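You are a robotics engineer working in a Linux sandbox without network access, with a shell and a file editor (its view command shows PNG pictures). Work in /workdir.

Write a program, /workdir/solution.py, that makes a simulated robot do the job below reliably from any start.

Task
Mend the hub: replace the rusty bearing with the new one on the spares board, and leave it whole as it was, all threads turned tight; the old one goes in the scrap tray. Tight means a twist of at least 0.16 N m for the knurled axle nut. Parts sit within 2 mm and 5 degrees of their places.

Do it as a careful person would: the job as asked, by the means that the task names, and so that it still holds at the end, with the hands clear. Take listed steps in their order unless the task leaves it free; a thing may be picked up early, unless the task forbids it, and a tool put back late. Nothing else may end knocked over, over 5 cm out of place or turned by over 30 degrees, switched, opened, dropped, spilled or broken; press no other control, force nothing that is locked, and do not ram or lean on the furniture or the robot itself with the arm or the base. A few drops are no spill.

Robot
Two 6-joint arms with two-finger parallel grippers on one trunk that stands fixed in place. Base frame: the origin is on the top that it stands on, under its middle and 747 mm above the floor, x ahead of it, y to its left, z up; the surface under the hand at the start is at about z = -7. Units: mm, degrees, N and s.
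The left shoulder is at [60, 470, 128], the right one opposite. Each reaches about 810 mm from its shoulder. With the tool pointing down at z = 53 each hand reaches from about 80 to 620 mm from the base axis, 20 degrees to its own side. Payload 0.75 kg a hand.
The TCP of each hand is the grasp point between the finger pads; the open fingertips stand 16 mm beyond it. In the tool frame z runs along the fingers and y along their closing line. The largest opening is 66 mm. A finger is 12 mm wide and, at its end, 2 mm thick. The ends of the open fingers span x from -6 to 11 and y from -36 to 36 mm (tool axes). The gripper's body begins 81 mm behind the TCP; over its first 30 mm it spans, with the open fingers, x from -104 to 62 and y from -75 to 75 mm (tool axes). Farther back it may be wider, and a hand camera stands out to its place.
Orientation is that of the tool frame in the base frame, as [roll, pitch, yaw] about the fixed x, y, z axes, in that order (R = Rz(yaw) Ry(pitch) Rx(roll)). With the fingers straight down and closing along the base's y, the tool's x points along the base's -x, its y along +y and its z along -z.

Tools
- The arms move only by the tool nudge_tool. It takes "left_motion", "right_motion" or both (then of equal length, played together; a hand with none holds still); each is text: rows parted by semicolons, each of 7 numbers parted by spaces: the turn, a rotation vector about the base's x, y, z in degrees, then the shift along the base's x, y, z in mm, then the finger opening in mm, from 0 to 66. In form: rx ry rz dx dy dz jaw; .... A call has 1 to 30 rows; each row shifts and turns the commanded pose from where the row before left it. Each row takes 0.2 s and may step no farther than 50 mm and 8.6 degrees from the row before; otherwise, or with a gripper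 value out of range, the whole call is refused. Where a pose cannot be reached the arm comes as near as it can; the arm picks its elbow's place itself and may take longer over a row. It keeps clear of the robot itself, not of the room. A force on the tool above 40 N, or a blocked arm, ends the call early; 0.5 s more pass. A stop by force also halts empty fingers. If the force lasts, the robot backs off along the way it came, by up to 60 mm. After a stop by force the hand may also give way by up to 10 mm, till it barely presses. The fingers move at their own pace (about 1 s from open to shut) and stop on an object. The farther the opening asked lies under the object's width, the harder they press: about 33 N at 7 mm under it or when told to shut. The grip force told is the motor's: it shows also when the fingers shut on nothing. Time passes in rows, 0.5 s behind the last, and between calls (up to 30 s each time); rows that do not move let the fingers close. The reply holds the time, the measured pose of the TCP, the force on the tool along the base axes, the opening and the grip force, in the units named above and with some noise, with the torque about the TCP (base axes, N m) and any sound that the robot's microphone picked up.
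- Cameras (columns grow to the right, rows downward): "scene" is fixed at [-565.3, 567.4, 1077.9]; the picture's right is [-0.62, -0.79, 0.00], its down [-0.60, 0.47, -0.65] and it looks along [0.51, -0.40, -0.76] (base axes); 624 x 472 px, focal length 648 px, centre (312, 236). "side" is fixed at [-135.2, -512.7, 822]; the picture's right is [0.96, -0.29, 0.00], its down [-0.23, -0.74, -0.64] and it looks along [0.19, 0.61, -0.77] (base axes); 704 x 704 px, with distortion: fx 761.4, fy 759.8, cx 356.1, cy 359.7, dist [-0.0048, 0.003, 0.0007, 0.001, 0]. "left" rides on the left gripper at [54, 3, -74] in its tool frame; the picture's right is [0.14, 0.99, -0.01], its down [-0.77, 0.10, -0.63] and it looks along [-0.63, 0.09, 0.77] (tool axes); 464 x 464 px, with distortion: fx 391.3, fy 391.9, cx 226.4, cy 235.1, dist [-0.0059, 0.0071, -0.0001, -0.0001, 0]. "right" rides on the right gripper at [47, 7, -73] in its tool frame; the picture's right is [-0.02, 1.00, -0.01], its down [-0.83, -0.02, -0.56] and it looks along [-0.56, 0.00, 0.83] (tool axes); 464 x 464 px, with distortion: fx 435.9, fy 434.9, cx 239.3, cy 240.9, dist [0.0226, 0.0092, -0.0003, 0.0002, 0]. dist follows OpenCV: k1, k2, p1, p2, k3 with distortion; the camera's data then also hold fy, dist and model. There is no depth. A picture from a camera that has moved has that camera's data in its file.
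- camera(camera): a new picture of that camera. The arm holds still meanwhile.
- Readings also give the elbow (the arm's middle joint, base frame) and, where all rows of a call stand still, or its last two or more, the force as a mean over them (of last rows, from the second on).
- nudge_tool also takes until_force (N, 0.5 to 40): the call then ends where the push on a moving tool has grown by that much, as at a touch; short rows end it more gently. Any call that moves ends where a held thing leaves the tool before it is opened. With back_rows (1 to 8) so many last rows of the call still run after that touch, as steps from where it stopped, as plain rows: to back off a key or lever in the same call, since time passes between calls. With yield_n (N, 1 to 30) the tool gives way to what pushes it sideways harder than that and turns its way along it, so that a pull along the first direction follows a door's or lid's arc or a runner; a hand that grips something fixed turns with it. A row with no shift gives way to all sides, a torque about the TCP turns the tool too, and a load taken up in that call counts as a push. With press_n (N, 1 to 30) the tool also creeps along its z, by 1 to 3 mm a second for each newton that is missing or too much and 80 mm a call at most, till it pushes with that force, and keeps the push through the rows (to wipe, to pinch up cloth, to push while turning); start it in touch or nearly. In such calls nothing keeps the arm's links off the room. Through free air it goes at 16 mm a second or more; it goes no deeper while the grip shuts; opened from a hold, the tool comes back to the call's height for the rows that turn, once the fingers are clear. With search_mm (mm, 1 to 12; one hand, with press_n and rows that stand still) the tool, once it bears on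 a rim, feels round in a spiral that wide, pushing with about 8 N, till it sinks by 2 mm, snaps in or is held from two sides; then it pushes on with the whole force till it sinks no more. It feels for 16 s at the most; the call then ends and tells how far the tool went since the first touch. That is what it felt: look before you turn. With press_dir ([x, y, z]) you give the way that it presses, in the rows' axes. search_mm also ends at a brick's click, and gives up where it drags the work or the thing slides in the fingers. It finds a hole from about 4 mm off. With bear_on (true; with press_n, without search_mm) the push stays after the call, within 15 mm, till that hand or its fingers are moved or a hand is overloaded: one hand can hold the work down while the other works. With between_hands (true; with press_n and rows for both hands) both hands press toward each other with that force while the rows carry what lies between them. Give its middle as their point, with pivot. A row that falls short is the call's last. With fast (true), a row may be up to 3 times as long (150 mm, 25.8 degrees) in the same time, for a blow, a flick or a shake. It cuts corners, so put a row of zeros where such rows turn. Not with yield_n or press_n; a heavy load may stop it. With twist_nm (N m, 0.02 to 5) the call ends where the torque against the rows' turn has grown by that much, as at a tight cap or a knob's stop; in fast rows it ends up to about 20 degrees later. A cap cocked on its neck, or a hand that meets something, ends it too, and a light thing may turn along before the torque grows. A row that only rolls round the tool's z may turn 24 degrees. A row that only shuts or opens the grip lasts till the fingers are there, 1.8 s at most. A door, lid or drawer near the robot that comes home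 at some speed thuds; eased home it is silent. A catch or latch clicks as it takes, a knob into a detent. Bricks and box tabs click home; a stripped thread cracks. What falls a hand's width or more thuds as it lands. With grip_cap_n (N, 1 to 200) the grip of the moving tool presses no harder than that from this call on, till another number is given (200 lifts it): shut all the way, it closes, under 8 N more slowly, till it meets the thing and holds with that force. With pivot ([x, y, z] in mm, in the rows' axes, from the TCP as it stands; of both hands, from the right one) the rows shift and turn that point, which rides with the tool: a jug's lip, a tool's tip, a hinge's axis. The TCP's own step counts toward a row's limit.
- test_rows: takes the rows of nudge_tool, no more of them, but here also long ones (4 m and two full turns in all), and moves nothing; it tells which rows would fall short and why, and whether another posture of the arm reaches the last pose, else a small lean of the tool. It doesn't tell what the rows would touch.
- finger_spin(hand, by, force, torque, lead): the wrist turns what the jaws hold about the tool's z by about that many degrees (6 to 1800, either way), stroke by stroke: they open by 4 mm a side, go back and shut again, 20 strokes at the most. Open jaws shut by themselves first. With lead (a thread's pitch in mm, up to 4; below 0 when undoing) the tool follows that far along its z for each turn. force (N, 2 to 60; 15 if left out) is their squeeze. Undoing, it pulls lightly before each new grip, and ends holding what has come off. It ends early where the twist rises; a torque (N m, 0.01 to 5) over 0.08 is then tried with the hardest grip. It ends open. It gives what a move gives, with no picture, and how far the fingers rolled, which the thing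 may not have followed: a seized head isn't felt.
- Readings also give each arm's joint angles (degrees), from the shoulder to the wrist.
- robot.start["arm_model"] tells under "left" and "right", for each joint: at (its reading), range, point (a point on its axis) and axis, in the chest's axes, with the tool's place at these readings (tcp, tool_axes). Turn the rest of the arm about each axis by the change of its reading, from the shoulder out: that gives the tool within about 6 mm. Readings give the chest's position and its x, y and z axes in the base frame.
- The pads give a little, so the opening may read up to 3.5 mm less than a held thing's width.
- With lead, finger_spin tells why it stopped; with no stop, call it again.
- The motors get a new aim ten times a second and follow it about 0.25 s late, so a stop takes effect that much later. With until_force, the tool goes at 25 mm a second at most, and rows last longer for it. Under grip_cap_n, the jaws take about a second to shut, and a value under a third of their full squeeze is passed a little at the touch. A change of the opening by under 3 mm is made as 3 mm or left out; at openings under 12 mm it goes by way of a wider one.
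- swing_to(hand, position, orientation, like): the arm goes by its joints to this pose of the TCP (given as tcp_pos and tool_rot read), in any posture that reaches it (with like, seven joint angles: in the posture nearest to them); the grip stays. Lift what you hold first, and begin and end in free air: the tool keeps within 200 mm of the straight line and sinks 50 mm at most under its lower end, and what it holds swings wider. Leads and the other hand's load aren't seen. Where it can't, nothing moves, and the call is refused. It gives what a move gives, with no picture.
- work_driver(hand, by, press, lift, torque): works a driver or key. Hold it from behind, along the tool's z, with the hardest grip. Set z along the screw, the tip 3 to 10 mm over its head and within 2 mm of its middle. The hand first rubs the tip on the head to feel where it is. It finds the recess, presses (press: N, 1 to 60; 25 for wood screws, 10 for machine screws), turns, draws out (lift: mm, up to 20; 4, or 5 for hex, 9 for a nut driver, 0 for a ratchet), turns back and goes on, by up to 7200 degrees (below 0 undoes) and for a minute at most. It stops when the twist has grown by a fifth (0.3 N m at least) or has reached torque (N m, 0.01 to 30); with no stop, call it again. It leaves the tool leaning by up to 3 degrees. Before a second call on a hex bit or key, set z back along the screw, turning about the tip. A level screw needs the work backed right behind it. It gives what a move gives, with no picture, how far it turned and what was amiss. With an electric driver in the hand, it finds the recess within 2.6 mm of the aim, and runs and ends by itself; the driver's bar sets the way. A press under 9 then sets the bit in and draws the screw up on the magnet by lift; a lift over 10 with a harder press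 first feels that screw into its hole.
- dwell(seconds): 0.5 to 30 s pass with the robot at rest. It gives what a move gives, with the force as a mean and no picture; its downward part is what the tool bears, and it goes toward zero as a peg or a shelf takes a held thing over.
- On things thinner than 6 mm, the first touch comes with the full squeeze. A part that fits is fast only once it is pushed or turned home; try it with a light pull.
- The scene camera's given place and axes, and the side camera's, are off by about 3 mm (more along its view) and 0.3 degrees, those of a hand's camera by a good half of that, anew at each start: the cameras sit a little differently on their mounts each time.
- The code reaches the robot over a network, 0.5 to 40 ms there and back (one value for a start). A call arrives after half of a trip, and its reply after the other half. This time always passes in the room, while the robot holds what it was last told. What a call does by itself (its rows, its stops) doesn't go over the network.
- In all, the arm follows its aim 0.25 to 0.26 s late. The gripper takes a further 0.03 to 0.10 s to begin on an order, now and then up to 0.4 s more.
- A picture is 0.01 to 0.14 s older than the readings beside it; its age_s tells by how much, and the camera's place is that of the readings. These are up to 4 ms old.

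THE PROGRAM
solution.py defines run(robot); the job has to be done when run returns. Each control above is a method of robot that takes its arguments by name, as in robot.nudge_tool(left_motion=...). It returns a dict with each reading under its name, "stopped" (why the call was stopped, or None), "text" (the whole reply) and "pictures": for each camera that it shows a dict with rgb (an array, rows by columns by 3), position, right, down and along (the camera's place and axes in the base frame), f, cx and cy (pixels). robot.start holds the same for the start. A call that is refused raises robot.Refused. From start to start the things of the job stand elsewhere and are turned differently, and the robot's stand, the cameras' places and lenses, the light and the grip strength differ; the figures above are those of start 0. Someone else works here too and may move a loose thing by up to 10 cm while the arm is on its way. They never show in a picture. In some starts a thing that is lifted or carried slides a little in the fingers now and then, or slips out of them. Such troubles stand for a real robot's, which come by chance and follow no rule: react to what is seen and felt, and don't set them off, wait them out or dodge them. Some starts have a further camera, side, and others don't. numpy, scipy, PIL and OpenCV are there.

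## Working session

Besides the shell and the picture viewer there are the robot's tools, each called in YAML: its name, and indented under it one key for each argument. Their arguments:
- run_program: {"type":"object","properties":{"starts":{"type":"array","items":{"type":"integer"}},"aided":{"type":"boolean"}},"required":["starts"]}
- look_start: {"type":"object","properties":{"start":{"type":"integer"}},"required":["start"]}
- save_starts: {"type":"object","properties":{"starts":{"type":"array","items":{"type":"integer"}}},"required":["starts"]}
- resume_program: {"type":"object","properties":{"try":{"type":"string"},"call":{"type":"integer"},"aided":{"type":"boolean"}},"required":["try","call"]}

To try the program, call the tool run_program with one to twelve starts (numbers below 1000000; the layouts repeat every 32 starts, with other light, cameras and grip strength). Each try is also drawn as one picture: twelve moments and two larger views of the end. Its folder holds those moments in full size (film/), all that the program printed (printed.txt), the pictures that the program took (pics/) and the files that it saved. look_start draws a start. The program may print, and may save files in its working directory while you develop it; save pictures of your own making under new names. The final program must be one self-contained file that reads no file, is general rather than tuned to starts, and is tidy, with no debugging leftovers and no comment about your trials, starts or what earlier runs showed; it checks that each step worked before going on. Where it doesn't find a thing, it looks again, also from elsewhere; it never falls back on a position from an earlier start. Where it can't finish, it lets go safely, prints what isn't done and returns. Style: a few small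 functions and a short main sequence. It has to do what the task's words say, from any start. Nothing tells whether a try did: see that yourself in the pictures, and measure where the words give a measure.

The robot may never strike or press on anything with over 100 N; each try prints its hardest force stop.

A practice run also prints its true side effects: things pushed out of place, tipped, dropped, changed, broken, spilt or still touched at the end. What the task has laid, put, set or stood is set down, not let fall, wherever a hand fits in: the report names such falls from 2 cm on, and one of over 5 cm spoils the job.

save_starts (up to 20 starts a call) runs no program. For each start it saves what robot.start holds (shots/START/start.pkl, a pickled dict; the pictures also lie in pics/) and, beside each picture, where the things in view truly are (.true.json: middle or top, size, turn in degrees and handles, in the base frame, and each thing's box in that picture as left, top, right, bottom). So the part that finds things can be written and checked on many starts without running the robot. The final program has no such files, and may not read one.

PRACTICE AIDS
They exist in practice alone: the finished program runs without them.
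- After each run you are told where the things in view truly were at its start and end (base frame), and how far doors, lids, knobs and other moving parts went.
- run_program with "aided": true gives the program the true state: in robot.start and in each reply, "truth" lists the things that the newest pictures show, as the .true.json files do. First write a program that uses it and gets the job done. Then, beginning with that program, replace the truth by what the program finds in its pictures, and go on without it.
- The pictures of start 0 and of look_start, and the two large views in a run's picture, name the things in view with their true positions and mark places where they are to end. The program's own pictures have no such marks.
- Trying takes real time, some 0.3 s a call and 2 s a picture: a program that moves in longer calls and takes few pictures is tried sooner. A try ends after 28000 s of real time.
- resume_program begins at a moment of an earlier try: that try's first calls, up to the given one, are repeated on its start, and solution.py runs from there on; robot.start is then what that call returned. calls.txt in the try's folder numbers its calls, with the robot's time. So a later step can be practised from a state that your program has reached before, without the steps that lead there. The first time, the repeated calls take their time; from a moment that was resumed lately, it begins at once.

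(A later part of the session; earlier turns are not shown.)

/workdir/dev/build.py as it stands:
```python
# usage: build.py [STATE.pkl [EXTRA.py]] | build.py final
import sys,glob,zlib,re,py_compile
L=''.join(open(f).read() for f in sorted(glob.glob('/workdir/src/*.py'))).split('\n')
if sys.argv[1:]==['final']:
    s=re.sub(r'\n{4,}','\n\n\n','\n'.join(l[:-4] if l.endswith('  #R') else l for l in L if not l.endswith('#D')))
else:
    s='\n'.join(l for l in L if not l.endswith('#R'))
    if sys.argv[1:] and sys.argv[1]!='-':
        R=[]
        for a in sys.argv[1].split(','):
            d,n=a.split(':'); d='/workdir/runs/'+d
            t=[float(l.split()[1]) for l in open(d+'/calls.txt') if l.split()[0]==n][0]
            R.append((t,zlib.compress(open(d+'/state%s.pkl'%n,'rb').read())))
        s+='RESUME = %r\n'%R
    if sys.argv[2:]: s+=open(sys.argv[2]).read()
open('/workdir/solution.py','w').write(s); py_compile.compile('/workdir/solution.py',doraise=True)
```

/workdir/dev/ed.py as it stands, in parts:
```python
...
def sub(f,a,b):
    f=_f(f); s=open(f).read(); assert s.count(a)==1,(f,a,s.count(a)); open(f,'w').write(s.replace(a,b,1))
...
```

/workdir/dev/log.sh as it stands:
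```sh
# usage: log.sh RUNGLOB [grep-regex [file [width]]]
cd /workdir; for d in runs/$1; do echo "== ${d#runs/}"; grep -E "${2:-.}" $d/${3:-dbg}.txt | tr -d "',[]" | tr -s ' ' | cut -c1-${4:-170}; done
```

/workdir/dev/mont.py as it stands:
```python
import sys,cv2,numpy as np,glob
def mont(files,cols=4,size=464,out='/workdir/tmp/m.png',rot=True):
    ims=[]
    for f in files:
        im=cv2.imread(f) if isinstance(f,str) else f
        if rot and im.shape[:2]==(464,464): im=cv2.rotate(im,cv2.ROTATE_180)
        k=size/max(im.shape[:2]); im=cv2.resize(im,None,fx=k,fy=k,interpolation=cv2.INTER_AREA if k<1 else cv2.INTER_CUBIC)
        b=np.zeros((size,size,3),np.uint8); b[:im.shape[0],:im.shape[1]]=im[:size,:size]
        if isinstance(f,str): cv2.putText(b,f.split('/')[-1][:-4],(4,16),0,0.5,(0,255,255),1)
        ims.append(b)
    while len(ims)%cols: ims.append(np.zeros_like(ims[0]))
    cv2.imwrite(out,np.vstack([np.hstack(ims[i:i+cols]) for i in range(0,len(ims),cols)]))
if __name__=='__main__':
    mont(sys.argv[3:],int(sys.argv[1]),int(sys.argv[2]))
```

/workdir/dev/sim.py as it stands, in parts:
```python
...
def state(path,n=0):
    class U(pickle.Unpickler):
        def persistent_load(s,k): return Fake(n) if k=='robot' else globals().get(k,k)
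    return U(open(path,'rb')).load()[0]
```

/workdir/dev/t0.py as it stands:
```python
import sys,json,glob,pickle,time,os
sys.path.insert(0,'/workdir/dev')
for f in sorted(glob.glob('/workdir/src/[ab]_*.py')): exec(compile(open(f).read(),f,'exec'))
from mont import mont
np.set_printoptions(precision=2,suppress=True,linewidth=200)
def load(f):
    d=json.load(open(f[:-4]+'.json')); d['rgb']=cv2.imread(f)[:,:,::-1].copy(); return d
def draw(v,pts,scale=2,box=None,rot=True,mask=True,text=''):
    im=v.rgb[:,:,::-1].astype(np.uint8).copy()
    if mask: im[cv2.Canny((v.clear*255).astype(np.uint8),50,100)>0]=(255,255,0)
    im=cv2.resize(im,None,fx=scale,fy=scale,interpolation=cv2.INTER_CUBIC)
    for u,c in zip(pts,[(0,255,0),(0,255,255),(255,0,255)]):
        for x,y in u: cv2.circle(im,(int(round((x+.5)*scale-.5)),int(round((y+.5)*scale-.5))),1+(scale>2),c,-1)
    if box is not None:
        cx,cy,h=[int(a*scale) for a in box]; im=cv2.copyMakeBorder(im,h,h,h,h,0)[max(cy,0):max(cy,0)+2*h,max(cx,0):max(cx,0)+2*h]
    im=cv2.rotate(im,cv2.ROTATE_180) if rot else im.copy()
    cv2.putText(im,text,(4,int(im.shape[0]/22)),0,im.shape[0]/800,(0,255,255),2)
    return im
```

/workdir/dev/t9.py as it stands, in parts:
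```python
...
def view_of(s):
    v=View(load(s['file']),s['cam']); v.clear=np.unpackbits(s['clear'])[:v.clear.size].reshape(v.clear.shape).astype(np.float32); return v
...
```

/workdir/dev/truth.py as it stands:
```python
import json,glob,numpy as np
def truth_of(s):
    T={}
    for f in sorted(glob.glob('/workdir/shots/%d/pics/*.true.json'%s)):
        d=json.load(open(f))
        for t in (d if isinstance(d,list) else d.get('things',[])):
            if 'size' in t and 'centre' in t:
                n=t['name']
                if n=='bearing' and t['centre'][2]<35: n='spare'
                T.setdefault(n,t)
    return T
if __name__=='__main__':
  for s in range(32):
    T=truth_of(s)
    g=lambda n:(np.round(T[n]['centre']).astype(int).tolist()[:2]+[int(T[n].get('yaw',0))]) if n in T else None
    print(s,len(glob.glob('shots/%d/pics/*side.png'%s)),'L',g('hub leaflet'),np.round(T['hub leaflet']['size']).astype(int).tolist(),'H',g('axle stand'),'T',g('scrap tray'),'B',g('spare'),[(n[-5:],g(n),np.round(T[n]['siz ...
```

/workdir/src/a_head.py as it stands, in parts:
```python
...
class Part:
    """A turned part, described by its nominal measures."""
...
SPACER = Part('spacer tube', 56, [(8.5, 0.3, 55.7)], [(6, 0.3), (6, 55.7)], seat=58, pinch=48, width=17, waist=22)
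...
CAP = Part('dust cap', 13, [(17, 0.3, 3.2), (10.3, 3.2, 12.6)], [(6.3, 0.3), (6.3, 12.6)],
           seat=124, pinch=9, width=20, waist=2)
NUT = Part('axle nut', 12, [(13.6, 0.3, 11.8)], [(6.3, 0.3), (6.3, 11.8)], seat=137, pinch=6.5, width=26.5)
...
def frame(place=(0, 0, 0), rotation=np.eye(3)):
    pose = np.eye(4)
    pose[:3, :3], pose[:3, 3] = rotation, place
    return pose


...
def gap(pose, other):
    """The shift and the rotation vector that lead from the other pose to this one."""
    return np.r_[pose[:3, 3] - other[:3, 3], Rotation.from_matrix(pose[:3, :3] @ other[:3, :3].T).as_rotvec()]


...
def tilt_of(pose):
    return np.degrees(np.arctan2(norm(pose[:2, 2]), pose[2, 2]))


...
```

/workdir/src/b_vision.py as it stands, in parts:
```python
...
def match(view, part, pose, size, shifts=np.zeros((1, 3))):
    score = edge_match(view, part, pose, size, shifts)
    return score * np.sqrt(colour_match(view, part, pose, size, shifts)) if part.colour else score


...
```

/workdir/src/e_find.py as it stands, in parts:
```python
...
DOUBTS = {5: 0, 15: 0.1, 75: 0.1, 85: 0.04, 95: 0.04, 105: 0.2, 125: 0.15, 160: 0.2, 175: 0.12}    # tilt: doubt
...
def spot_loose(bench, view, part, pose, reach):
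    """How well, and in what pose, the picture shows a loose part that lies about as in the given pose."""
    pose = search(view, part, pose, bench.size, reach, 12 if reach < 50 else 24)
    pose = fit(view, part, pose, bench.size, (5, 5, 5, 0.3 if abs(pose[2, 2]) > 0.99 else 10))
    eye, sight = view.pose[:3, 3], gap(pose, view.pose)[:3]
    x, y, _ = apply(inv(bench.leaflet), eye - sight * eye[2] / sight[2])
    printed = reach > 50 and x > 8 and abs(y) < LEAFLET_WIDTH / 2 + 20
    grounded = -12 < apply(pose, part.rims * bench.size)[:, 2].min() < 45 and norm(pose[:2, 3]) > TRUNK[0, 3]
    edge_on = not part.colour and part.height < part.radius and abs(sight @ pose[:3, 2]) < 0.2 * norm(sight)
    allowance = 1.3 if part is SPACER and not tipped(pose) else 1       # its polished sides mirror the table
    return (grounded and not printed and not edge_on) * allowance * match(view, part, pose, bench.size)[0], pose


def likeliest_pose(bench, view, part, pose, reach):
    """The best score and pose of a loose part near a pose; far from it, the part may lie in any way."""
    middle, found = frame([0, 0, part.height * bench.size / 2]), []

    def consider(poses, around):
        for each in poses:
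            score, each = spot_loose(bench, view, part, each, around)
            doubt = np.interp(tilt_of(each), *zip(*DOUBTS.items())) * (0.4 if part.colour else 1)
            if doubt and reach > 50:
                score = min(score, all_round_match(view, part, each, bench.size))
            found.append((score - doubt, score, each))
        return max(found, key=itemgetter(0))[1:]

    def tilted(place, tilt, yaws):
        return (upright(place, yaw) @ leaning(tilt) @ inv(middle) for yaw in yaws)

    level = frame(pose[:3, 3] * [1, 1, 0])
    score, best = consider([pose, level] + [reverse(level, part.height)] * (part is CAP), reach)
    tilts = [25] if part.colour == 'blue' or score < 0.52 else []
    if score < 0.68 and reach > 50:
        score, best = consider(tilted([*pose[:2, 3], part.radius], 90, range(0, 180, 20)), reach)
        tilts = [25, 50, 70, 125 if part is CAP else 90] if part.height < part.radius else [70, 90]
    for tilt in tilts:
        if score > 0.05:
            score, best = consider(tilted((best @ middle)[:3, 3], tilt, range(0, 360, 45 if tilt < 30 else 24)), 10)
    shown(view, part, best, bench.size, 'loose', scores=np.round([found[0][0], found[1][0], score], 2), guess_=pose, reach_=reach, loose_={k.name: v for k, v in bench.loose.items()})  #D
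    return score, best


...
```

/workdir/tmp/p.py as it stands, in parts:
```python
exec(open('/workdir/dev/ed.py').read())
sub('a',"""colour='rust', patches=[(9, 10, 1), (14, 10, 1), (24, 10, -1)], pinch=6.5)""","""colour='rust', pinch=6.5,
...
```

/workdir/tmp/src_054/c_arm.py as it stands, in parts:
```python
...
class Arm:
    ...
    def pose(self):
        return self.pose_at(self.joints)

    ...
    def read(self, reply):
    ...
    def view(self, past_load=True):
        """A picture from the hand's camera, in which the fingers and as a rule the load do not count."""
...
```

```bash
cd /workdir && cat dev/ed.py && cp -r src tmp/src_056 && python3 - <<'E'
exec(open('/workdir/dev/ed.py').read())
sub('e','''    """The best score and pose of a loose part near a pose; far from it, the part may lie in any way."""
    middle, found = frame([0, 0, part.height * bench.size / 2]), []
''','''    """The best score and pose of a loose part near a pose; far from it, the part may lie in any way."""
    middle, eye, found = frame([0, 0, part.height * bench.size / 2]), view.pose[:3, 3], []
''')
sub('e','''            doubt = np.interp(tilt_of(each), *zip(*DOUBTS.items())) * (0.4 if part.colour else 1)
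''','''            doubt = np.interp(tilt_of(inv(pose) @ each), *zip(*DOUBTS.items()))
            doubt *= 0.4 if part.colour and tilt_of(pose) < 10 else 1
''')
sub('e','''    def tilted(place, tilt, yaws):
        return''','''    def tilted(place, tilt, yaws):
        place = eye + (place - eye) * min(1, (eye[2] - 6) / (eye[2] - place[2]))
        return''')
sub('e','''    return (grounded and not printed and not edge_on) * allowance * match(view, part, pose, bench.size)[0], pose
''','''    allowance *= 1 if grounded else 0.3 if part.colour else 0
    return (not printed and not edge_on) * allowance * match(view, part, pose, bench.size)[0], pose
''')
E
cat > dev/t33.py <<'E'
__name__='x'; exec(open('/workdir/dev/t9.py').read())
_load=load; _looks=looks; 
exec(open('/workdir/dev/sim.py').read())
import sys
pat,expr=sys.argv[1],sys.argv[2]
for d in sorted(sum((glob.glob('/workdir/runs/'+p) for p in pat.split(',')),[])):
    sts=sorted(glob.glob(d+'/state*.pkl'),key=lambda f:int(os.path.basename(f)[5:-4]))
    if not sts: continue
    b=None
    for s in _looks(d):
        if s['tag']!='loose' or 'guess_' not in s: continue
        name=s['part']['name']; reach=s['reach_']
        if not eval(expr): continue
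        if b is None: b=state(sts[-1])
        part=next((p for p in (CAP,NUT,SPACER) if p.name==name),None) or Part(**s['part'])
        v=view_of(s); b.size=s['size']; t=time.time()
        sc,p=likeliest_pose(b,v,part,s['guess_'],reach)
        ch=norm(gap(p,s['pose'])[:3])>1.5 or p[:3,2]@s['pose'][:3,2]<0.997
        if ch or os.environ.get('ALL'): print(d[14:],'p%d'%s['n'],name,int(reach),'guess',np.degrees(s['guess_'][:2,2]),'old',s['pose'][:3,3],np.degrees(s['pose'][:2,2]),s['scores'][2],'new',p[:3,3],np.degrees(p[:2,2]),round(sc,2),'%.1fs'%(time.time()-t),'*'*int(ch))
E
ALL=1 python3 dev/t33.py '056_start113,056_start123' 'name=="new bearing"'
```

```text
import glob
def _f(f): return glob.glob('/workdir/src/%s_*.py'%f)[0] if len(f)==1 else f
def sub(f,a,b):
    f=_f(f); s=open(f).read(); assert s.count(a)==1,(f,a,s.count(a)); open(f,'w').write(s.replace(a,b,1))
def between(f,a,b,new):
    f=_f(f); s=open(f).read(); i=s.index(a); j=s.index(b,i) if b else len(s); open(f,'w').write(s[:i]+new+s[j:])
056_start113 p42 new bearing 76 guess [0. 0.] old [ 177.1 -373.5    2.2] [ 21.4 -15.6] 0.93 new [ 177.1 -373.5    2.2] [ 21.4 -15.6] 0.93 3.2s 
056_start113 p43 new bearing 30 guess [ 21.4 -15.6] old [ 183.9 -377.1    3. ] [-0.1 -0.1] 0.93 new [ 182.5 -374.1    4.1] [  9.7 -21.6] 0.94 2.5s *
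056_start113 p44 new bearing 76 guess [0. 0.] old [ 179.  -373.3    4.9] [ 15.8 -22. ] 0.92 new [ 179.1 -373.3    5. ] [ 15.6 -22.2] 0.92 3.1s 
056_start113 p45 new bearing 30 guess [ 15.8 -22. ] old [ 182.2 -374.3    6. ] [ 12.5 -23.3] 0.92 new [ 182.  -374.4    6.5] [ 13.3 -23.6] 0.92 2.5s 
056_start113 p46 new bearing 76 guess [0. 0.] old [ 178.2 -373.5    4. ] [ 17.3 -21.4] 0.92 new [ 178.2 -373.5    4. ] [ 17.2 -21.3] 0.92 2.9s 
056_start113 p47 new bearing 30 guess [ 17.3 -21.4] old [ 182.  -373.9    6.6] [ 14.8 -26.5] 0.94 new [ 181.4 -374.5    6.3] [ 18.2 -21.8] 0.94 2.7s *
056_start113 p50 new bearing 30 guess [0. 0.] old [ 264.2 -119.9   -1.4] [-1.9 -0.6] 0.93 new [ 264.2 -119.9   -1.4] [-1.7 -0.7] 0.93 2.7s 
056_start123 p49 new bearing 76 guess [0. 0.] old [ 194.  -210.    35.7] [57.2 -2.5] 0.03 new [ 210.1 -193.5    4.9] [ 8.1 20. ] 0.85 17.9s *
056_start123 p50 new bearing 121 guess [0. 0.] old [ 211.2 -192.5    0.8] [ 6.  20.8] 0.81 new [ 211.4 -191.8   -0.5] [ 5.8 20.6] 0.81 17.0s *
056_start123 p51 new bearing 30 guess [ 6.  20.8] old [ 210.8 -190.6   -1.1] [-0.  0.] 0.93 new [ 209.8 -193.2    3. ] [ 6.6 18.3] 0.93 2.4s *
056_start123 p52 new bearing 30 guess [-0.  0.] old [ 216.5 -180.4  -21.4] [-0.  0.] 0.0 new [ 210.1 -193.5    4.8] [ 8.1 20. ] 0.89 2.7s *
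056_start123 p53 new bearing 76 guess [0. 0.] old [ 210.2 -193.7    5. ] [ 7.9 20.3] 0.86 new [ 210.2 -193.7    4.9] [ 7.9 20.2] 0.86 18.2s 
056_start123 p54 new bearing 30 guess [ 7.9 20.3] old [ 211.5 -191.    -0.6] [-3.4  4.3] 0.92 new [ 210.  -193.5    5. ] [ 7.7 20.6] 0.92 2.6s *
056_start123 p55 new bearing 30 guess [-3.4  4.3] old [ 211.6 -182.4  -21.4] [0.  0.1] 0.0 new [ 209.5 -193.8    5.1] [ 7.9 20.2] 0.9 2.3s *
056_start123 p56 new bearing 76 guess [0. 0.] old [ 222.5 -179.2  -23.2] [0.  0.1] 0.0 new [ 210.6 -193.7    4.7] [ 8.2 20.1] 0.84 18.7s *
056_start123 p57 new bearing 121 guess [0. 0.] old [ 226.1 -185.7  -23.3] [0. 0.] 0.0 new [ 214.4 -193.2   -2.5] [ 6.2 20.6] 0.8 19.4s *
056_start123 p60 new bearing 99 guess [0. 0.] old [ 223.6 -180.8  -23.9] [0. 0.] 0.0 new [ 211.4 -193.4    2.3] [ 8.1 21. ] 0.84 18.9s *
056_start123 p61 new bearing 99 guess [0. 0.] old [ 167.2 -370.6   48.6] [ 0.6 57.3] 0.12 new [ 167.2 -370.6   48.6] [ 0.6 57.3] 0.12 21.5s 
056_start123 p62 new bearing 121 guess [0. 0.] old [ 217.5 -185.8  -28.5] [-0.   0.1] 0.0 new [ 210.2 -193.5    2.2] [ 7.  19.5] 0.88 20.6s *
056_start123 p63 new bearing 121 guess [0. 0.] old [ 211.  -195.6    7.1] [ 8.1 21.6] 0.73 new [ 210.6 -185.6   -3.9] [ 8.8 18.8] 0.75 19.3s *
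056_start123 p64 new bearing 81 guess [0. 0.] old [ 210.4 -193.4    3.9] [ 7.9 21.2] 0.85 new [ 210.4 -192.8    3. ] [ 8.2 20.7] 0.85 20.4s 
056_start123 p65 new bearing 30 guess [ 7.9 21.2] old [ 211.2 -190.4   -0.4] [-0.  0.] 0.94 new [ 209.9 -193.3    4.8] [ 7.7 20.3] 0.94 2.7s *
056_start123 p66 new bearing 30 guess [-0.  0.] old [ 218.3 -183.   -18.3] [-0.   0.1] 0.0 new [ 210.3 -193.2    4.5] [ 8.  19.9] 0.89 2.7s *
056_start123 p67 new bearing 76 guess [0. 0.] old [ 210.4 -193.7    5.2] [ 8.1 20.1] 0.86 new [ 210.4 -193.7    5.2] [ 8.1 20.1] 0.86 18.6s 
056_start123 p68 new bearing 30 guess [ 8.1 20.1] old [ 211.2 -190.4   -1. ] [-0.  0.] 0.94 new [ 210.  -193.3    4.7] [ 7.2 20.5] 0.94 2.6s *
056_start123 p69 new bearing 30 guess [-0.  0.] old [ 216.  -180.3  -21.3] [0. 0.] 0.0 new [ 209.9 -193.4    5. ] [ 7.9 20.2] 0.9 2.5s *
056_start123 p70 new bearing 76 guess [0. 0.] old [ 210.4 -174.2  -24.4] [0. 0.] 0.0 new [ 210.  -193.6    4.5] [ 7.6 20.7] 0.86 18.3s *
056_start123 p71 new bearing 121 guess [0. 0.] old [ 211.5 -175.5  -23.7] [0.  0.1] 0.0 new [ 210.2 -190.7   -1.1] [ 8.7 19.6] 0.8 17.3s *
056_start123 p74 new bearing 99 guess [0. 0.] old [ 212.2 -179.5  -19.6] [0.  0.1] 0.0 new [ 210.8 -191.5   -0.5] [ 4.4 20.6] 0.84 18.6s *
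056_start123 p75 new bearing 121 guess [0. 0.] old [ 208.7 -192.9    2.9] [ 8.2 19.6] 0.88 new [ 208.6 -192.7    2.4] [ 8.3 19.4] 0.88 18.5s 
056_start123 p76 new bearing 81 guess [0. 0.] old [ 209.6 -193.9    4.8] [ 7.8 20.3] 0.89 new [ 209.1 -193.3    3.6] [ 8.2 19.7] 0.89 18.5s 
056_start123 p77 new bearing 30 guess [ 7.8 20.3] old [ 211.6 -191.    -0.8] [-3.8  4.3] 0.93 new [ 210.  -193.2    3.6] [ 7.8 18.8] 0.93 2.2s *
056_start123 p78 new bearing 30 guess [-3.8  4.3] old [ 209.2 -183.2  -20.1] [0. 0.] 0.0 new [ 209.4 -193.7    5.1] [ 8.  20.1] 0.89 2.2s *
056_start123 p79 new bearing 76 guess [0. 0.] old [ 224.9 -183.   -21.3] [-0.   0.1] 0.0 new [ 210.7 -193.6    4.7] [ 8.2 20.1] 0.86 17.6s *
056_start123 p80 new bearing 121 guess [0. 0.] old [ 226.4 -183.9  -25.2] [0. 0.] 0.0 new [ 213.9 -193.3   -2. ] [ 7.1 21.1] 0.78 18.9s *
056_start123 p83 new bearing 99 guess [0. 0.] old [ 226.4 -184.7  -23. ] [0. 0.] 0.0 new [ 211.2 -194.4    3.1] [ 8.4 21.2] 0.8 19.0s *
056_start123 p84 new bearing 121 guess [0. 0.] old [ 216.4 -187.6    1.5] [-29.6 -21.4] 0.89 new [ 217.2 -187.7   -2. ] [-28.7 -19.8] 0.89 19.2s *
056_start123 p85 new bearing 81 guess [0. 0.] old [ 210.1 -193.9    5.1] [ 8.  20.4] 0.87 new [ 210.1 -193.9    5.1] [ 8.  20.4] 0.87 18.8s 
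056_start123 p86 new bearing 30 guess [ 8.  20.4] old [ 211.3 -190.4   -1. ] [-0.  0.] 0.94 new [ 210.  -193.3    4.6] [ 7.5 20.3] 0.94 2.6s *
056_start123 p87 new bearing 30 guess [-0.  0.] old [ 220.4 -184.8  -20.1] [-0.   0.1] 0.0 new [ 210.6 -193.3    4.3] [ 7.7 19.9] 0.89 2.5s *
```

```bash
cd /workdir && diff tmp/src_056/e_find.py src/e_find.py; ALL=1 timeout 550 python3 dev/t33.py '04*,050*,051*,052*,053*,054*' 'reach<50 and tilt_of(s["guess_"])>6' 2>&1 | cut -c1-200 | tail -70
```

```text
102c102,103
<     return (grounded and not printed and not edge_on) * allowance * match(view, part, pose, bench.size)[0], pose
---
>     allowance *= 1 if grounded else 0.3 if part.colour else 0
>     return (not printed and not edge_on) * allowance * match(view, part, pose, bench.size)[0], pose
107c108
<     middle, found = frame([0, 0, part.height * bench.size / 2]), []
---
>     middle, eye, found = frame([0, 0, part.height * bench.size / 2]), view.pose[:3, 3], []
112c113,114
<             doubt = np.interp(tilt_of(each), *zip(*DOUBTS.items())) * (0.4 if part.colour else 1)
---
>             doubt = np.interp(tilt_of(inv(pose) @ each), *zip(*DOUBTS.items()))
>             doubt *= 0.4 if part.colour and tilt_of(pose) < 10 else 1
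118a121
>         place = eye + (place - eye) * min(1, (eye[2] - 6) / (eye[2] - place[2]))
048_start11 p52 spacer tube 30 guess [-4.  57.2] old [ 301.8 -152.1    9.4] [-4.  57.2] 0.76 new [ 301.8 -152.1    9.4] [-4.  57.2] 0.8 0.4s 
048_start14 p65 spacer tube 30 guess [-4.4 57.1] old [ 292.  -179.6    7.2] [-3.3 57.2] 0.81 new [ 292.  -179.6    7.2] [-3.3 57.2] 0.85 0.3s 
048_start2 p65 spacer tube 30 guess [-1.1 56.2] old [ 301.7 -244.4    0.6] [ 1.4 56.9] 0.76 new [ 301.7 -244.4    0.6] [ 1.4 56.9] 0.8 0.3s 
048_start3 p40 dust cap 30 guess [-0.1  0. ] old [-123.8 -187.1   10.6] [-0.1  0. ] 0.86 new [-123.8 -187.1   10.6] [-0.1  0. ] 0.98 0.4s 
048_start3 p57 spacer tube 30 guess [-14.2  55.5] old [ 180.5 -203.5   10.4] [-14.   55.6] 0.78 new [ 180.5 -203.5   10.4] [-14.   55.6] 0.82 0.3s 
049_start14 p41 dust cap 30 guess [-44.5   1.3] old [  23.4 -204.2   13.6] [-45.6  -2.5] 0.87 new [  23.4 -204.2   13.6] [-45.6  -2.5] 0.87 0.4s 
049_start14 p53 hub shell 30 guess [  1.8 -57.3] old [266.2  23.3  24. ] [  1.7 -57.3] 0.58 new [266.2  23.3  24. ] [  1.7 -57.3] 0.58 0.7s 
049_start14 p64 spacer tube 30 guess [24.4 51.8] old [ 283.7 -188.5    4.8] [24.1 52. ] 0.83 new [ 283.7 -188.5    4.8] [24.1 52. ] 0.83 0.3s 
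049_start2 p47 hub shell 30 guess [57.2  2.7] old [ 330.1 -247.    26.2] [57.2  2.4] 0.49 new [ 330.1 -247.    26.2] [57.2  2.4] 0.49 4.0s 
049_start2 p48 hub shell 30 guess [-57.2  -2.4] old [ 357.6 -247.1   -1.5] [ 0.1 -0. ] 0.17 new [ 390.  -244.3   25.9] [-57.2  -2.4] 0.52 0.7s *
049_start2 p50 hub shell 30 guess [-57.3  -2.2] old [ 361.4 -249.2   -6. ] [ 0.1 -0.2] 0.18 new [ 389.8 -244.3   25.9] [-57.3  -2.3] 0.49 3.9s *
049_start2 p56 spacer tube 30 guess [ 50.2 -27.6] old [ 297.4 -288.9   11. ] [ 50.  -28.1] 0.71 new [ 297.4 -288.9   11. ] [ 50.  -28.1] 0.71 0.3s 
049_start21 p41 dust cap 30 guess [-0.1 -0. ] old [255.9 -95.   11.3] [-0. -0.] 0.67 new [255.9 -95.   11.3] [-0. -0.] 0.67 0.4s 
049_start21 p48 hub shell 30 guess [-12.5 -55.9] old [ 253.  -141.4   26.3] [-14.6 -55.4] 0.55 new [ 253.  -141.4   26.3] [-14.6 -55.4] 0.55 1.0s 
049_start28 p40 axle nut 30 guess [23.2 52.4] old [213.6 167.3  14.6] [21.2 53.2] 0.63 new [213.6 167.3  14.6] [21.2 53.2] 0.63 0.2s 
049_start28 p59 hub shell 30 guess [-14.4  55.4] old [-37.3 199.4  28. ] [-14.5  55.4] 0.53 new [-37.3 199.4  28. ] [-14.5  55.4] 0.53 0.7s 
049_start28 p73 spacer tube 30 guess [ 53.4 -20.7] old [196.1 176.8   6.2] [ 53.3 -21. ] 0.81 new [196.1 176.8   6.2] [ 53.3 -21. ] 0.81 0.3s 
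049_start31 p56 hub shell 30 guess [-10.1 -56.4] old [  42.1 -127.4   27.3] [-10.1 -56.4] 0.47 new [  42.1 -127.4   27.3] [-10.1 -56.4] 0.47 4.0s 
050_start44 p46 new bearing 30 guess [-27.4  -3.9] old [ 98.  249.8   6.7] [-0.   0.1] 0.87 new [ 98.  249.8   6.7] [-0.   0.1] 0.87 3.0s 
050_start46 p96 spacer tube 30 guess [-1.9 54.1] old [-25.9 309.9  17.3] [-0.3 57.1] 0.62 new [-25.9 309.9  17.3] [-0.3 57.1] 0.62 0.3s 
050_start46 p97 spacer tube 30 guess [-0.3 57.1] old [-41.8 275.6   1.3] [ 1.5 24.9] 0.45 new [-41.8 275.6   1.3] [ 1.5 24.9] 0.58 1.2s 
054_start58 p49 new bearing 30 guess [-0.1 13.9] old [173.2 -34.1  -1.7] [0.4 0.4] 0.91 new [173.2 -34.   -1.7] [0.4 0.4] 0.91 2.9s 
054_start60 p70 hub shell 30 guess [17.7 54.5] old [-17.4 249.6  29.4] [17.8 54.5] 0.54 new [-17.4 249.6  29.4] [17.8 54.5] 0.54 0.9s 
```

```bash
cd /workdir && python3 dev/build.py && wc -l solution.py
```

```text
1704 solution.py
```

run_program:
  starts: [145,155,177,187]
  aided: true

```text
start 145: the program ran to its end; ended at 726 s after 505 calls; force stops 0; side effects: none; picture: runs/057_start145/film.png
truly, at the start (base frame, mm): axle stand middle [69.0, -148.0, 70.0], turned -99.0 degrees; hub shell middle [69.0, -148.0, 81.0], turned -99.0 degrees; bearing middle [181.0, -376.0, 11.0], turned -157.0 degrees; dust cap middle [69.0, -148.0, 123.0], turned -99.0 degrees; knurled axle nut middle [69.0, -148.0, 138.0], turned 126.0 degrees; rusty bearing middle [69.0, -148.0, 112.0], turned -99.0 degrees; scrap tray top [193.0, 142.0, 3.0], turned 77.0 degrees; orange t-shirt middle [488.0, 369.0, 32.0], its own corners (two of the hem, then the upper outer ends) [[483.0, 456.0, 1.0], [493.0, 377.0, 1.0], [385.0, 333.0, 0.0], [568.0, 418.0, 0.0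]], the middle of its top edge [450.0, 283.0, 1.0], 21% lying open; spares board middle [156.0, -331.0, 3.0], turned -106.0 degrees; hub leaflet middle [463.0, -96.0, 132.0], turned -104.0 degrees
truly, at the end (base frame, mm): axle stand middle [69.0, -148.0, 70.0], turned -99.0 degrees; spacer tube middle [69.0, -148.0, 81.0], turned -91.0 degrees; hub shell middle [69.0, -147.0, 81.0], turned -91.0 degrees; bearing middle [181.0, -376.0, 11.0], turned -157.0 degrees; dust cap middle [182.0, -69.0, 6.0], turned -110.0 degrees; knurled axle nut middle [201.0, -165.0, 5.0], turned 135.0 degrees; rusty bearing middle [200.0, 139.0, 8.0], turned 123.0 degrees; scrap tray top [193.0, 142.0, 3.0], turned 77.0 degrees; orange t-shirt middle [488.0, 369.0, 32.0], its own corners (two of the hem, then the upper outer ends) [[483.0, 456.0, 1.0], [493.0, 377.0, 1.0], [385.0, 333.0, 0.0], [568.0, 418.0, 0.0]], the middle of its top edge [450.0, 283.0, 1.0], 21% lying open; spares board middle [156.0, -331.0, 3.0], turned -106.0 degrees; hub leaflet middle [463.0, -96.0, 132.0], turned -104.0 degrees; scrap tray middle [193.0, 142.0, 10.0], turned -103.0 degrees
Stopped because the right arm was stopped on its way. Not done: mount new bearing, mount dust cap, mount axle nut.

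start 155: the program ran to its end; ended at 1015 s after 779 calls; force stops 0; side effects: none; picture: runs/057_start155/film.png
truly, at the start (base frame, mm): axle stand middle [191.0, 0.0, 61.0], turned -109.0 degrees; hub shell middle [191.0, 0.0, 71.0], turned -109.0 degrees; bearing middle [213.0, -192.0, 0.0], turned 22.0 degrees; dust cap middle [191.0, 0.0, 113.0], turned -109.0 degrees; knurled axle nut middle [191.0, 0.0, 126.0], turned -109.0 degrees; rusty bearing middle [191.0, 0.0, 103.0], turned -109.0 degrees; scrap tray top [86.0, 216.0, -5.0], turned 113.0 degrees; hub leaflet middle [401.0, 117.0, 123.0], turned -71.0 degrees; spares board middle [205.0, -241.0, -6.0], turned -112.0 degrees; scrap tray middle [86.0, 216.0, 2.0], turned -67.0 degrees; orange t-shirt middle [330.0, 524.0, 23.0], its own corners (two of the hem, then the upper outer ends) [[304.0, 606.0, -8.0], [333.0, 532.0, -8.0], [239.0, 463.0, -8.0], [396.0, 590.0, -8.0]], the middle of its top edge [314.0, 431.0, -7.0], 21% lying open
truly, at the end (base frame, mm): axle stand middle [189.0, 0.0, 61.0], turned -111.0 degrees; hub shell middle [189.0, 0.0, 71.0], turned -116.0 degrees; bearing middle [189.0, 0.0, 103.0], turned 53.0 degrees; dust cap middle [189.0, 0.0, 113.0], turned -113.0 degrees; knurled axle nut middle [189.0, 0.0, 126.0], turned 145.0 degrees; rusty bearing middle [86.0, 224.0, -1.0], turned -138.0 degrees; scrap tray top [86.0, 216.0, -5.0], turned 113.0 degrees; orange t-shirt middle [330.0, 524.0, 23.0], its own corners (two of the hem, then the upper outer ends) [[304.0, 606.0, -8.0], [333.0, 532.0, -8.0], [239.0, 463.0, -8.0], [396.0, 590.0, -8.0]], the middle of its top edge [314.0, 431.0, -7.0], 21% lying open; spares board middle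 [205.0, -242.0, -6.0], turned -111.0 degrees; hub leaflet middle [401.0, 117.0, 123.0], turned -71.0 degrees
The hub is mended, and the rusty bearing is in the scrap tray.

start 177: the program ran to its end; ended at 997 s after 760 calls; force stops 0; side effects: none; picture: runs/057_start177/film.png
truly, at the start (base frame, mm): axle stand middle [69.0, -148.0, 70.0], turned -99.0 degrees; hub shell middle [69.0, -148.0, 81.0], turned -99.0 degrees; bearing middle [181.0, -376.0, 11.0], turned -157.0 degrees; dust cap middle [69.0, -148.0, 123.0], turned -99.0 degrees; knurled axle nut middle [69.0, -148.0, 138.0], turned 126.0 degrees; rusty bearing middle [69.0, -148.0, 112.0], turned -99.0 degrees; scrap tray top [193.0, 141.0, 3.0], turned 77.0 degrees; orange t-shirt middle [488.0, 369.0, 32.0], its own corners (two of the hem, then the upper outer ends) [[483.0, 456.0, 1.0], [493.0, 377.0, 1.0], [385.0, 333.0, 0.0], [568.0, 418.0, 0.0]], the middle of its top edge [451.0, 283.0, 1.0], 21% lying open; spares board middle [156.0, -331.0, 3.0], turned -106.0 degrees; hub leaflet middle [463.0, -97.0, 132.0], turned -104.0 degrees
truly, at the end (base frame, mm): axle stand middle [68.0, -149.0, 70.0], turned -98.0 degrees; bearing middle [68.0, -149.0, 50.0], turned -97.0 degrees; hub shell middle [68.0, -149.0, 81.0], turned -96.0 degrees; bearing middle [68.0, -149.0, 112.0], turned -69.0 degrees; dust cap middle [68.0, -149.0, 123.0], turned -94.0 degrees; knurled axle nut middle [68.0, -149.0, 135.0], turned 124.0 degrees; rusty bearing middle [192.0, 141.0, 8.0], turned -29.0 degrees; scrap tray top [194.0, 140.0, 3.0], turned 78.0 degrees; orange t-shirt middle [488.0, 369.0, 32.0], its own corners (two of the hem, then the upper outer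 ends) [[483.0, 456.0, 1.0], [493.0, 377.0, 1.0], [385.0, 333.0, 0.0], [568.0, 418.0, 0.0]], the middle of its top edge [451.0, 283.0, 1.0], 21% lying open; spares board middle [155.0, -330.0, 3.0], turned -106.0 degrees; hub leaflet middle [463.0, -97.0, 132.0], turned -104.0 degrees; scrap tray middle [194.0, 140.0, 10.0], turned -102.0 degrees
The hub is mended, and the rusty bearing is in the scrap tray.

start 187: the program ran to its end; ended at 1067 s after 809 calls; force stops 0; side effects: none; picture: runs/057_start187/film.png
truly, at the start (base frame, mm): axle stand middle [191.0, 0.0, 61.0], turned -109.0 degrees; hub shell middle [191.0, 0.0, 71.0], turned -109.0 degrees; bearing middle [213.0, -192.0, 0.0], turned 22.0 degrees; dust cap middle [191.0, 0.0, 113.0], turned -109.0 degrees; knurled axle nut middle [191.0, 0.0, 126.0], turned -109.0 degrees; rusty bearing middle [191.0, 0.0, 103.0], turned -109.0 degrees; scrap tray top [86.0, 216.0, -5.0], turned 113.0 degrees; hub leaflet middle [401.0, 118.0, 123.0], turned -71.0 degrees; spares board middle [205.0, -241.0, -6.0], turned -112.0 degrees; scrap tray middle [86.0, 216.0, 2.0], turned -67.0 degrees
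truly, at the end (base frame, mm): axle stand middle [189.0, 5.0, 61.0], turned -115.0 degrees; hub shell middle [188.0, 5.0, 71.0], turned -123.0 degrees; bearing middle [188.0, 5.0, 103.0], turned 50.0 degrees; dust cap middle [188.0, 5.0, 113.0], turned -113.0 degrees; knurled axle nut middle [189.0, 5.0, 126.0], turned 142.0 degrees; rusty bearing middle [79.0, 227.0, -1.0], turned -138.0 degrees; scrap tray top [86.0, 216.0, -5.0], turned 113.0 degrees; orange t-shirt middle [330.0, 524.0, 23.0], its own corners (two of the hem, then the upper outer ends) [[304.0, 606.0, -8.0], [333.0, 532.0, -8.0], [239.0, 463.0, -8.0], [395.0, 590.0, -8.0]], the middle of its top edge [314.0, 431.0, -7.0], 21% lying open; spares board middle [205.0, -241.0, -6.0], turned -112.0 degrees; hub leaflet middle [401.0, 118.0, 123.0], turned -71.0 degrees
The hub is mended, and the rusty bearing is in the scrap tray.
```

```bash
cd /workdir && bash dev/log.sh '057*' 'TROUB|!|Error|travel|after press|nut end' dbg 220
```

```text
== 057_start145
281/360 TROUBLE the fingers missed the rusty bearing | remove:1612 take_off:1334 grip_on_axle:1285 grasp:1066
281/360 ! anchor refused
416/562 ! right "right hand out of reach approached as far as the arm can: row 4 (row 4: the arm would meet the robots body; short by 8.0 mm and 2.0 degrees)" 185.8 -388.11 47.58 0.7 -0.8 5.0
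416/562 TROUBLE the right arm was stopped on its way | mount:1619 slide_on:1378 over_axle:1346 fetch:1226 pick_up:1114 grasp:1060 move:534 play:491
431/590 TROUBLE the right arm has no room or reach | mount:1619 slide_on:1378 over_axle:1346 fetch:1226 pick_up:1105 posture:711
446/621 TROUBLE the right arm has no room or reach | mount:1619 slide_on:1378 over_axle:1346 fetch:1226 pick_up:1105 posture:711
462/654 ! right "right hand out of reach approached as far as the arm can: row 4 (row 4: the arm would meet the robots body; short by 5.0 mm and 2.0 degrees)" 187.45 -382.6 42.43 8.4 -1.5 -0.8
462/654 TROUBLE the right arm was stopped on its way | mount:1619 slide_on:1378 over_axle:1346 fetch:1226 pick_up:1114 grasp:1060 move:534 play:491
478/686 ! right "right hand out of reach approached as far as the arm can: row 3 (row 3: the arm would meet the robots body; short by 6.0 mm and 2.0 degrees)" 192.04 -386.14 48.75 8.2 1.5 -1.3
478/686 TROUBLE the right arm was stopped on its way | mount:1619 slide_on:1378 over_axle:1346 fetch:1226 pick_up:1114 grasp:1060 move:534 play:491
493/712 ! right "right hand out of reach approached as far as the arm can: row 3 (row 3: the arm would meet the robots body; short by 4.0 mm and 2.0 degrees)" 191.98 -385.14 50.66 8.9 0.0 -0.7
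493/712 TROUBLE the right arm was stopped on its way | mount:1619 slide_on:1378 over_axle:1346 fetch:1226 pick_up:1114 grasp:1060 move:534 play:491
== 057_start155
520/685 after press 0.3586590290552465 25.7
756/988 ! left stopped in row 24 (left hand): the torque grew by the amount asked; the commanded pose is now the measured one 188.27 -1.27 133.05 -2.8 13.9 -0.5
768/1003 nut end 0.934510889394744
== 057_start177
350/469 ! right "right hand out of reach approached as far as the arm can: row 4 (row 4: the arm would meet the robots body; short by 6.0 mm and 1.0 degrees)" 188.05 -384.55 44.92 8.6 -1.4 -0.4
350/469 TROUBLE the right arm was stopped on its way | mount:1619 slide_on:1378 over_axle:1346 fetch:1226 pick_up:1114 grasp:1060 move:534 play:491
365/497 TROUBLE the right arm has no room or reach | mount:1619 slide_on:1378 over_axle:1346 fetch:1226 pick_up:1105 posture:711
380/528 TROUBLE the right arm has no room or reach | mount:1619 slide_on:1378 over_axle:1346 fetch:1226 pick_up:1105 posture:711
501/680 after press -0.10530200474450169 24.0
709/938 ! right stopped in row 11 (right hand): the held thing left the tool; the commanded pose is now the measured one 77.45 -148.52 137.14 1.0 -3.6 -3.2
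709/938 TROUBLE the right arm was stopped on its way | mount:1621 screw_down:1507 roll:571 play:491
738/970 ! right stopped in row 4 (right hand): the torque grew by the amount asked; the commanded pose is now the measured one 67.75 -147.63 138.38 -0.4 -3.5 -0.6
749/986 nut end 0.7628648417287707
== 057_start187
353/457 TROUBLE the fingers missed the rusty bearing | remove:1612 take_off:1334 grip_on_axle:1285 grasp:1066
546/725 after press 0.02595215776942439 26.1
773/1020 ! left stopped in row 21 (left hand): the torque grew by the amount asked; the commanded pose is now the measured one 188.37 0.25 133.72 1.8 -7.5 2.3
798/1055 nut end 1.016580751263021
```

```bash
cd /workdir && grep -n -A75 'STEP mount new' runs/057_start145/all.txt | cut -c1-220 | head -60; sed -n 55,110p src/c_arm.py
```

```text
194:405/533 STEP mount new bearing [('axle st', 69, -148, 70, 0), ('bearing', 181, -376, 11, 29), ('rusty b', 200, 139, 8, 0)]
195-405/533    travel right [ 217.79 -396.64   73.06] [  25.  -18.  135.    0.   64. -129.] room 22 ends 22 27
196-408/541   see loose new bearing [ 178.68 -374.47    5.71] [ 20.3 -12.8] 0.92 scores [0.83 0.83 0.92] p46
197-408/541    travel right [ 198.97 -387.2    57.62] [  9.  -4. 132.  17.  72.  11.] room 20 ends 22 34
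198-412/553   see loose new bearing [ 180.76 -374.12    5.54] [ 11.4 -21.6] 0.92 scores [0.84 0.83 0.92] p47
199-412/553    travel right [ 192.13 -395.72   57.23] [ -2. -13. 139.  24.  69. -17.] room 11 ends 11 6
200-415/558   see loose new bearing [ 180.93 -374.13    7.59] [ 12.4 -23.3] 0.93 scores [0.93 0.78 0.93] p48
201-416/562   ! right ["right hand out of reach, approached as far as the arm can: row 4 (row 4: the arm would meet the robot's body; short by 8.0 mm and 2.0 degrees)"] [ 185.8  -388.11   47.58] [0.7, -0.8, 5.0]
202-416/562 TROUBLE the right arm was stopped on its way | mount:1619 slide_on:1378 over_axle:1346 fetch:1226 pick_up:1114 grasp:1060 move:534 play:491
203:423/568 STEP mount new bearing [('axle st', 69, -148, 70, 0), ('bearing', 181, -376, 11, 29), ('rusty b', 200, 139, 8, 0)]
204-423/568    travel right [ 213.57 -383.48   73.06] [  29.  -18.  134.    0.   63. -142.] room 17 ends 15 36
205-427/577   see loose new bearing [ 177.   -374.09    2.98] [ 21.2 -15.6] 0.92 scores [0.81 0.81 0.92] p49
206-427/577    travel right [ 198.17 -389.63   53.76] [  5.  -3. 132.  19.  72.   2.] room 17 ends 17 36
207-431/590   see loose new bearing [ 181.34 -374.39    5.17] [  9.5 -16.7] 0.94 scores [0.84 0.82 0.94] p50
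208-431/590 TROUBLE the right arm has no room or reach | mount:1619 slide_on:1378 over_axle:1346 fetch:1226 pick_up:1105 posture:711
209:438/600 STEP mount new bearing [('axle st', 69, -148, 70, 0), ('bearing', 181, -376, 11, 29), ('rusty b', 200, 139, 8, 0)]
210-438/600    travel right [ 213.73 -383.13   73.06] [  29.  -18.  134.    0.   63. -142.] room 17 ends 17 36
211-442/609   see loose new bearing [ 177.23 -374.22    2.91] [ 20.6 -15.7] 0.93 scores [0.81 0.81 0.93] p51
212-442/609    travel right [ 197.79 -389.88   53.9 ] [  5.  -3. 133.  19.  72.   2.] room 17 ends 17 36
213-446/621   see loose new bearing [ 181.32 -374.38    5.52] [  9.5 -18.3] 0.93 scores [0.86 0.81 0.93] p52
214-446/621 TROUBLE the right arm has no room or reach | mount:1619 slide_on:1378 over_axle:1346 fetch:1226 pick_up:1105 posture:711
215:453/630 STEP mount new bearing [('axle st', 69, -148, 70, 0), ('bearing', 181, -376, 11, 29), ('rusty b', 200, 139, 8, 0)]
216-453/630    travel right [ 210.74 -391.18   73.06] [  27.  -19.  135.    0.   64. -129.] room 15 ends 16 34
217-457/638   see loose new bearing [ 179.01 -373.97    5.46] [ 18.2 -16.6] 0.93 scores [0.8  0.8  0.93] p53
218-457/638    travel right [ 197.21 -390.58   57.04] [  4.  -6. 134.  20.  71.  -2.] room 15 ends 16 33
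219-461/650   see loose new bearing [ 181.52 -374.1     5.48] [  9.2 -19.4] 0.94 scores [0.89 0.82 0.94] p54
220-462/654   ! right ["right hand out of reach, approached as far as the arm can: row 4 (row 4: the arm would meet the robot's body; short by 5.0 mm and 2.0 degrees)"] [ 187.45 -382.6    42.43] [8.4, -1.5, -0.8]
221-462/654 TROUBLE the right arm was stopped on its way | mount:1619 slide_on:1378 over_axle:1346 fetch:1226 pick_up:1114 grasp:1060 move:534 play:491
222:469/661 STEP mount new bearing [('axle st', 69, -148, 70, 0), ('bearing', 181, -376, 11, 29), ('rusty b', 200, 139, 8, 0)]
223-469/661    travel right [ 210.92 -391.     73.06] [  27.  -19.  135.    0.   64. -129.] room 16 ends 16 37
224-473/670   see loose new bearing [ 178.96 -373.72    5.69] [ 19.2 -16.6] 0.93 scores [0.83 0.83 0.93] p55
225-473/670    travel right [ 198.09 -390.3    56.95] [  4.  -5. 133.  20.  72.  16.] room 14 ends 16 36
226-477/682   see loose new bearing [ 181.35 -374.28    6.12] [ 11.7 -21.6] 0.92 scores [0.88 0.83 0.92] p56
227-478/686   ! right ["right hand out of reach, approached as far as the arm can: row 3 (row 3: the arm would meet the robot's body; short by 6.0 mm and 2.0 degrees)"] [ 192.04 -386.14   48.75] [8.2, 1.5, -1.3]
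228-478/686 TROUBLE the right arm was stopped on its way | mount:1619 slide_on:1378 over_axle:1346 fetch:1226 pick_up:1114 grasp:1060 move:534 play:491
229:485/693 STEP mount new bearing [('axle st', 69, -148, 70, 0), ('bearing', 181, -376, 11, 29), ('rusty b', 200, 139, 8, 0)]
230-485/693    travel right [ 210.93 -391.43   73.06] [  27.  -19.  135.    0.   64. -129.] room 13 ends 11 37
231-489/702   see loose new bearing [ 179.01 -373.74    6.1 ] [ 18.8 -17.3] 0.93 scores [0.83 0.83 0.93] p57
232-489/702    travel right [ 197.76 -391.     57.27] [   4.   -6.  134.   21.   72. -169.] room 16 ends 16 7
233-492/708   see loose new bearing [ 181.05 -373.41    7.94] [ 14.8 -25.1] 0.89 scores [0.85 0.52 0.89] p58
234-493/712   ! right ["right hand out of reach, approached as far as the arm can: row 3 (row 3: the arm would meet the robot's body; short by 4.0 mm and 2.0 degrees)"] [ 191.98 -385.14   50.66] [8.9, 0.0, -0.7]
235-493/712 TROUBLE the right arm was stopped on its way | mount:1619 slide_on:1378 over_axle:1346 fetch:1226 pick_up:1114 grasp:1060 move:534 play:491
236-500/719    travel right [ 330.1 -409.9  317.9] [ 12.  -2.  73.   0. 109.   1.] room 15 ends 15 29
237-504/726 END [('axle st', 69, -148, 70, 0), ('spacer ', 69, -148, 81, 0), ('hub she', 69, -147, 81, 0), ('bearing', 181, -376, 11, 29), ('dust ca', 182, -69, 6, 0), ('knurled', 201, -165, 5, 0), ('rusty b', 200, 139, 
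        """The elbow's place and the tool's pose as the motors read them."""
        upper, fore = Rotation.from_euler('ZY', [joints[:2], [joints[0], joints[1] + joints[2]]]).as_matrix()
        tool = fore @ Rotation.from_euler('ZYZ', joints[3:]).as_matrix()
        elbow = self.shoulder + upper[:, 2] * self.links[0]
        return elbow, frame(elbow + fore[:, 2] * self.links[1] + tool[:, 2] * self.links[2], tool)

    def solve(self, pose):
        """The inverse of chain."""
        upper, fore, hand = self.links
        x, y, z = pose[:3, 3] - pose[:3, 2] * hand - self.shoulder
        bend = np.arccos(np.clip((x * x + y * y + z * z - upper ** 2 - fore ** 2) / (2 * upper * fore), -1, 1))
        lean = np.arctan2(np.hypot(x, y), z) - np.arctan2(fore * np.sin(bend), upper + fore * np.cos(bend))
        wrist = Rotation.from_euler('ZY', [np.arctan2(y, x), lean + bend]).as_matrix().T @ pose[:3, :3]
        twist = (np.arctan2(wrist[1, 2], wrist[0, 2]) + np.pi / 2) % np.pi - np.pi / 2
        wrist = turn([0, 0, -twist]) @ wrist
        return np.array([np.arctan2(y, x), lean, bend, twist,
                         np.arctan2(wrist[0, 2], wrist[2, 2]), np.arctan2(wrist[1, 0], wrist[1, 1])])

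    def pose_at(self, joints):
        return self.base @ self.chain(joints + self.offset)[1]

    def joints_for(self, pose):
        return self.solve(inv(self.base) @ pose) - self.offset

    @property
    def pose(self):
        return self.pose_at(self.joints)

    @property
    def target(self):
        return self.pose_at(self.goal)

    @property
    def holds(self):
        """Whether the fingers stand as far apart as what they are meant to grip is wide."""
        return -4 < self.width - self.span < 2

    def heading(self, place):
        """The way the hand likes to face at a place."""
        return np.degrees(np.arctan2(place[1] - self.shoulder[1], place[0] - self.shoulder[0])) + self.veer

    def spheres(self, joints, jaw):
        """Spheres that cover the forearm, the hand and the fingers."""
        elbow, pose = self.chain(joints + self.offset)
        balls = np.vstack([HAND] + [(FINGER + [0, jaw / 2, 0, 0]) * [1, side, 1, 1] for side in (1, -1)])
        balls[:, :3] = apply(self.base @ pose, balls[:, :3])
        return np.vstack([np.linspace([*elbow, 45], balls[2], 6)[:-1], balls])

    def read(self, reply):
        rotation = Rotation.from_euler('xyz', reply[self.hand + '_tool_rot'], degrees=True).as_matrix()
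        self.reading = frame(reply[self.hand + '_tcp_pos'], rotation) @ frame([0, 0, PINCH])
        self.joints, self.width = self.solve(self.reading), reply[self.hand + '_grip_width']
        self.squeeze = reply[self.hand + '_finger_force']  #D
        if abs(reply[self.hand + '_joint angles'][4]) > 95: note('  ! flipped', reply[self.hand + '_joint angles'])  #D
        self.force, self.twist = reply[self.hand + '_force'][2], reply[self.hand + '_moment'][2]
        self.reply = reply  #D
```

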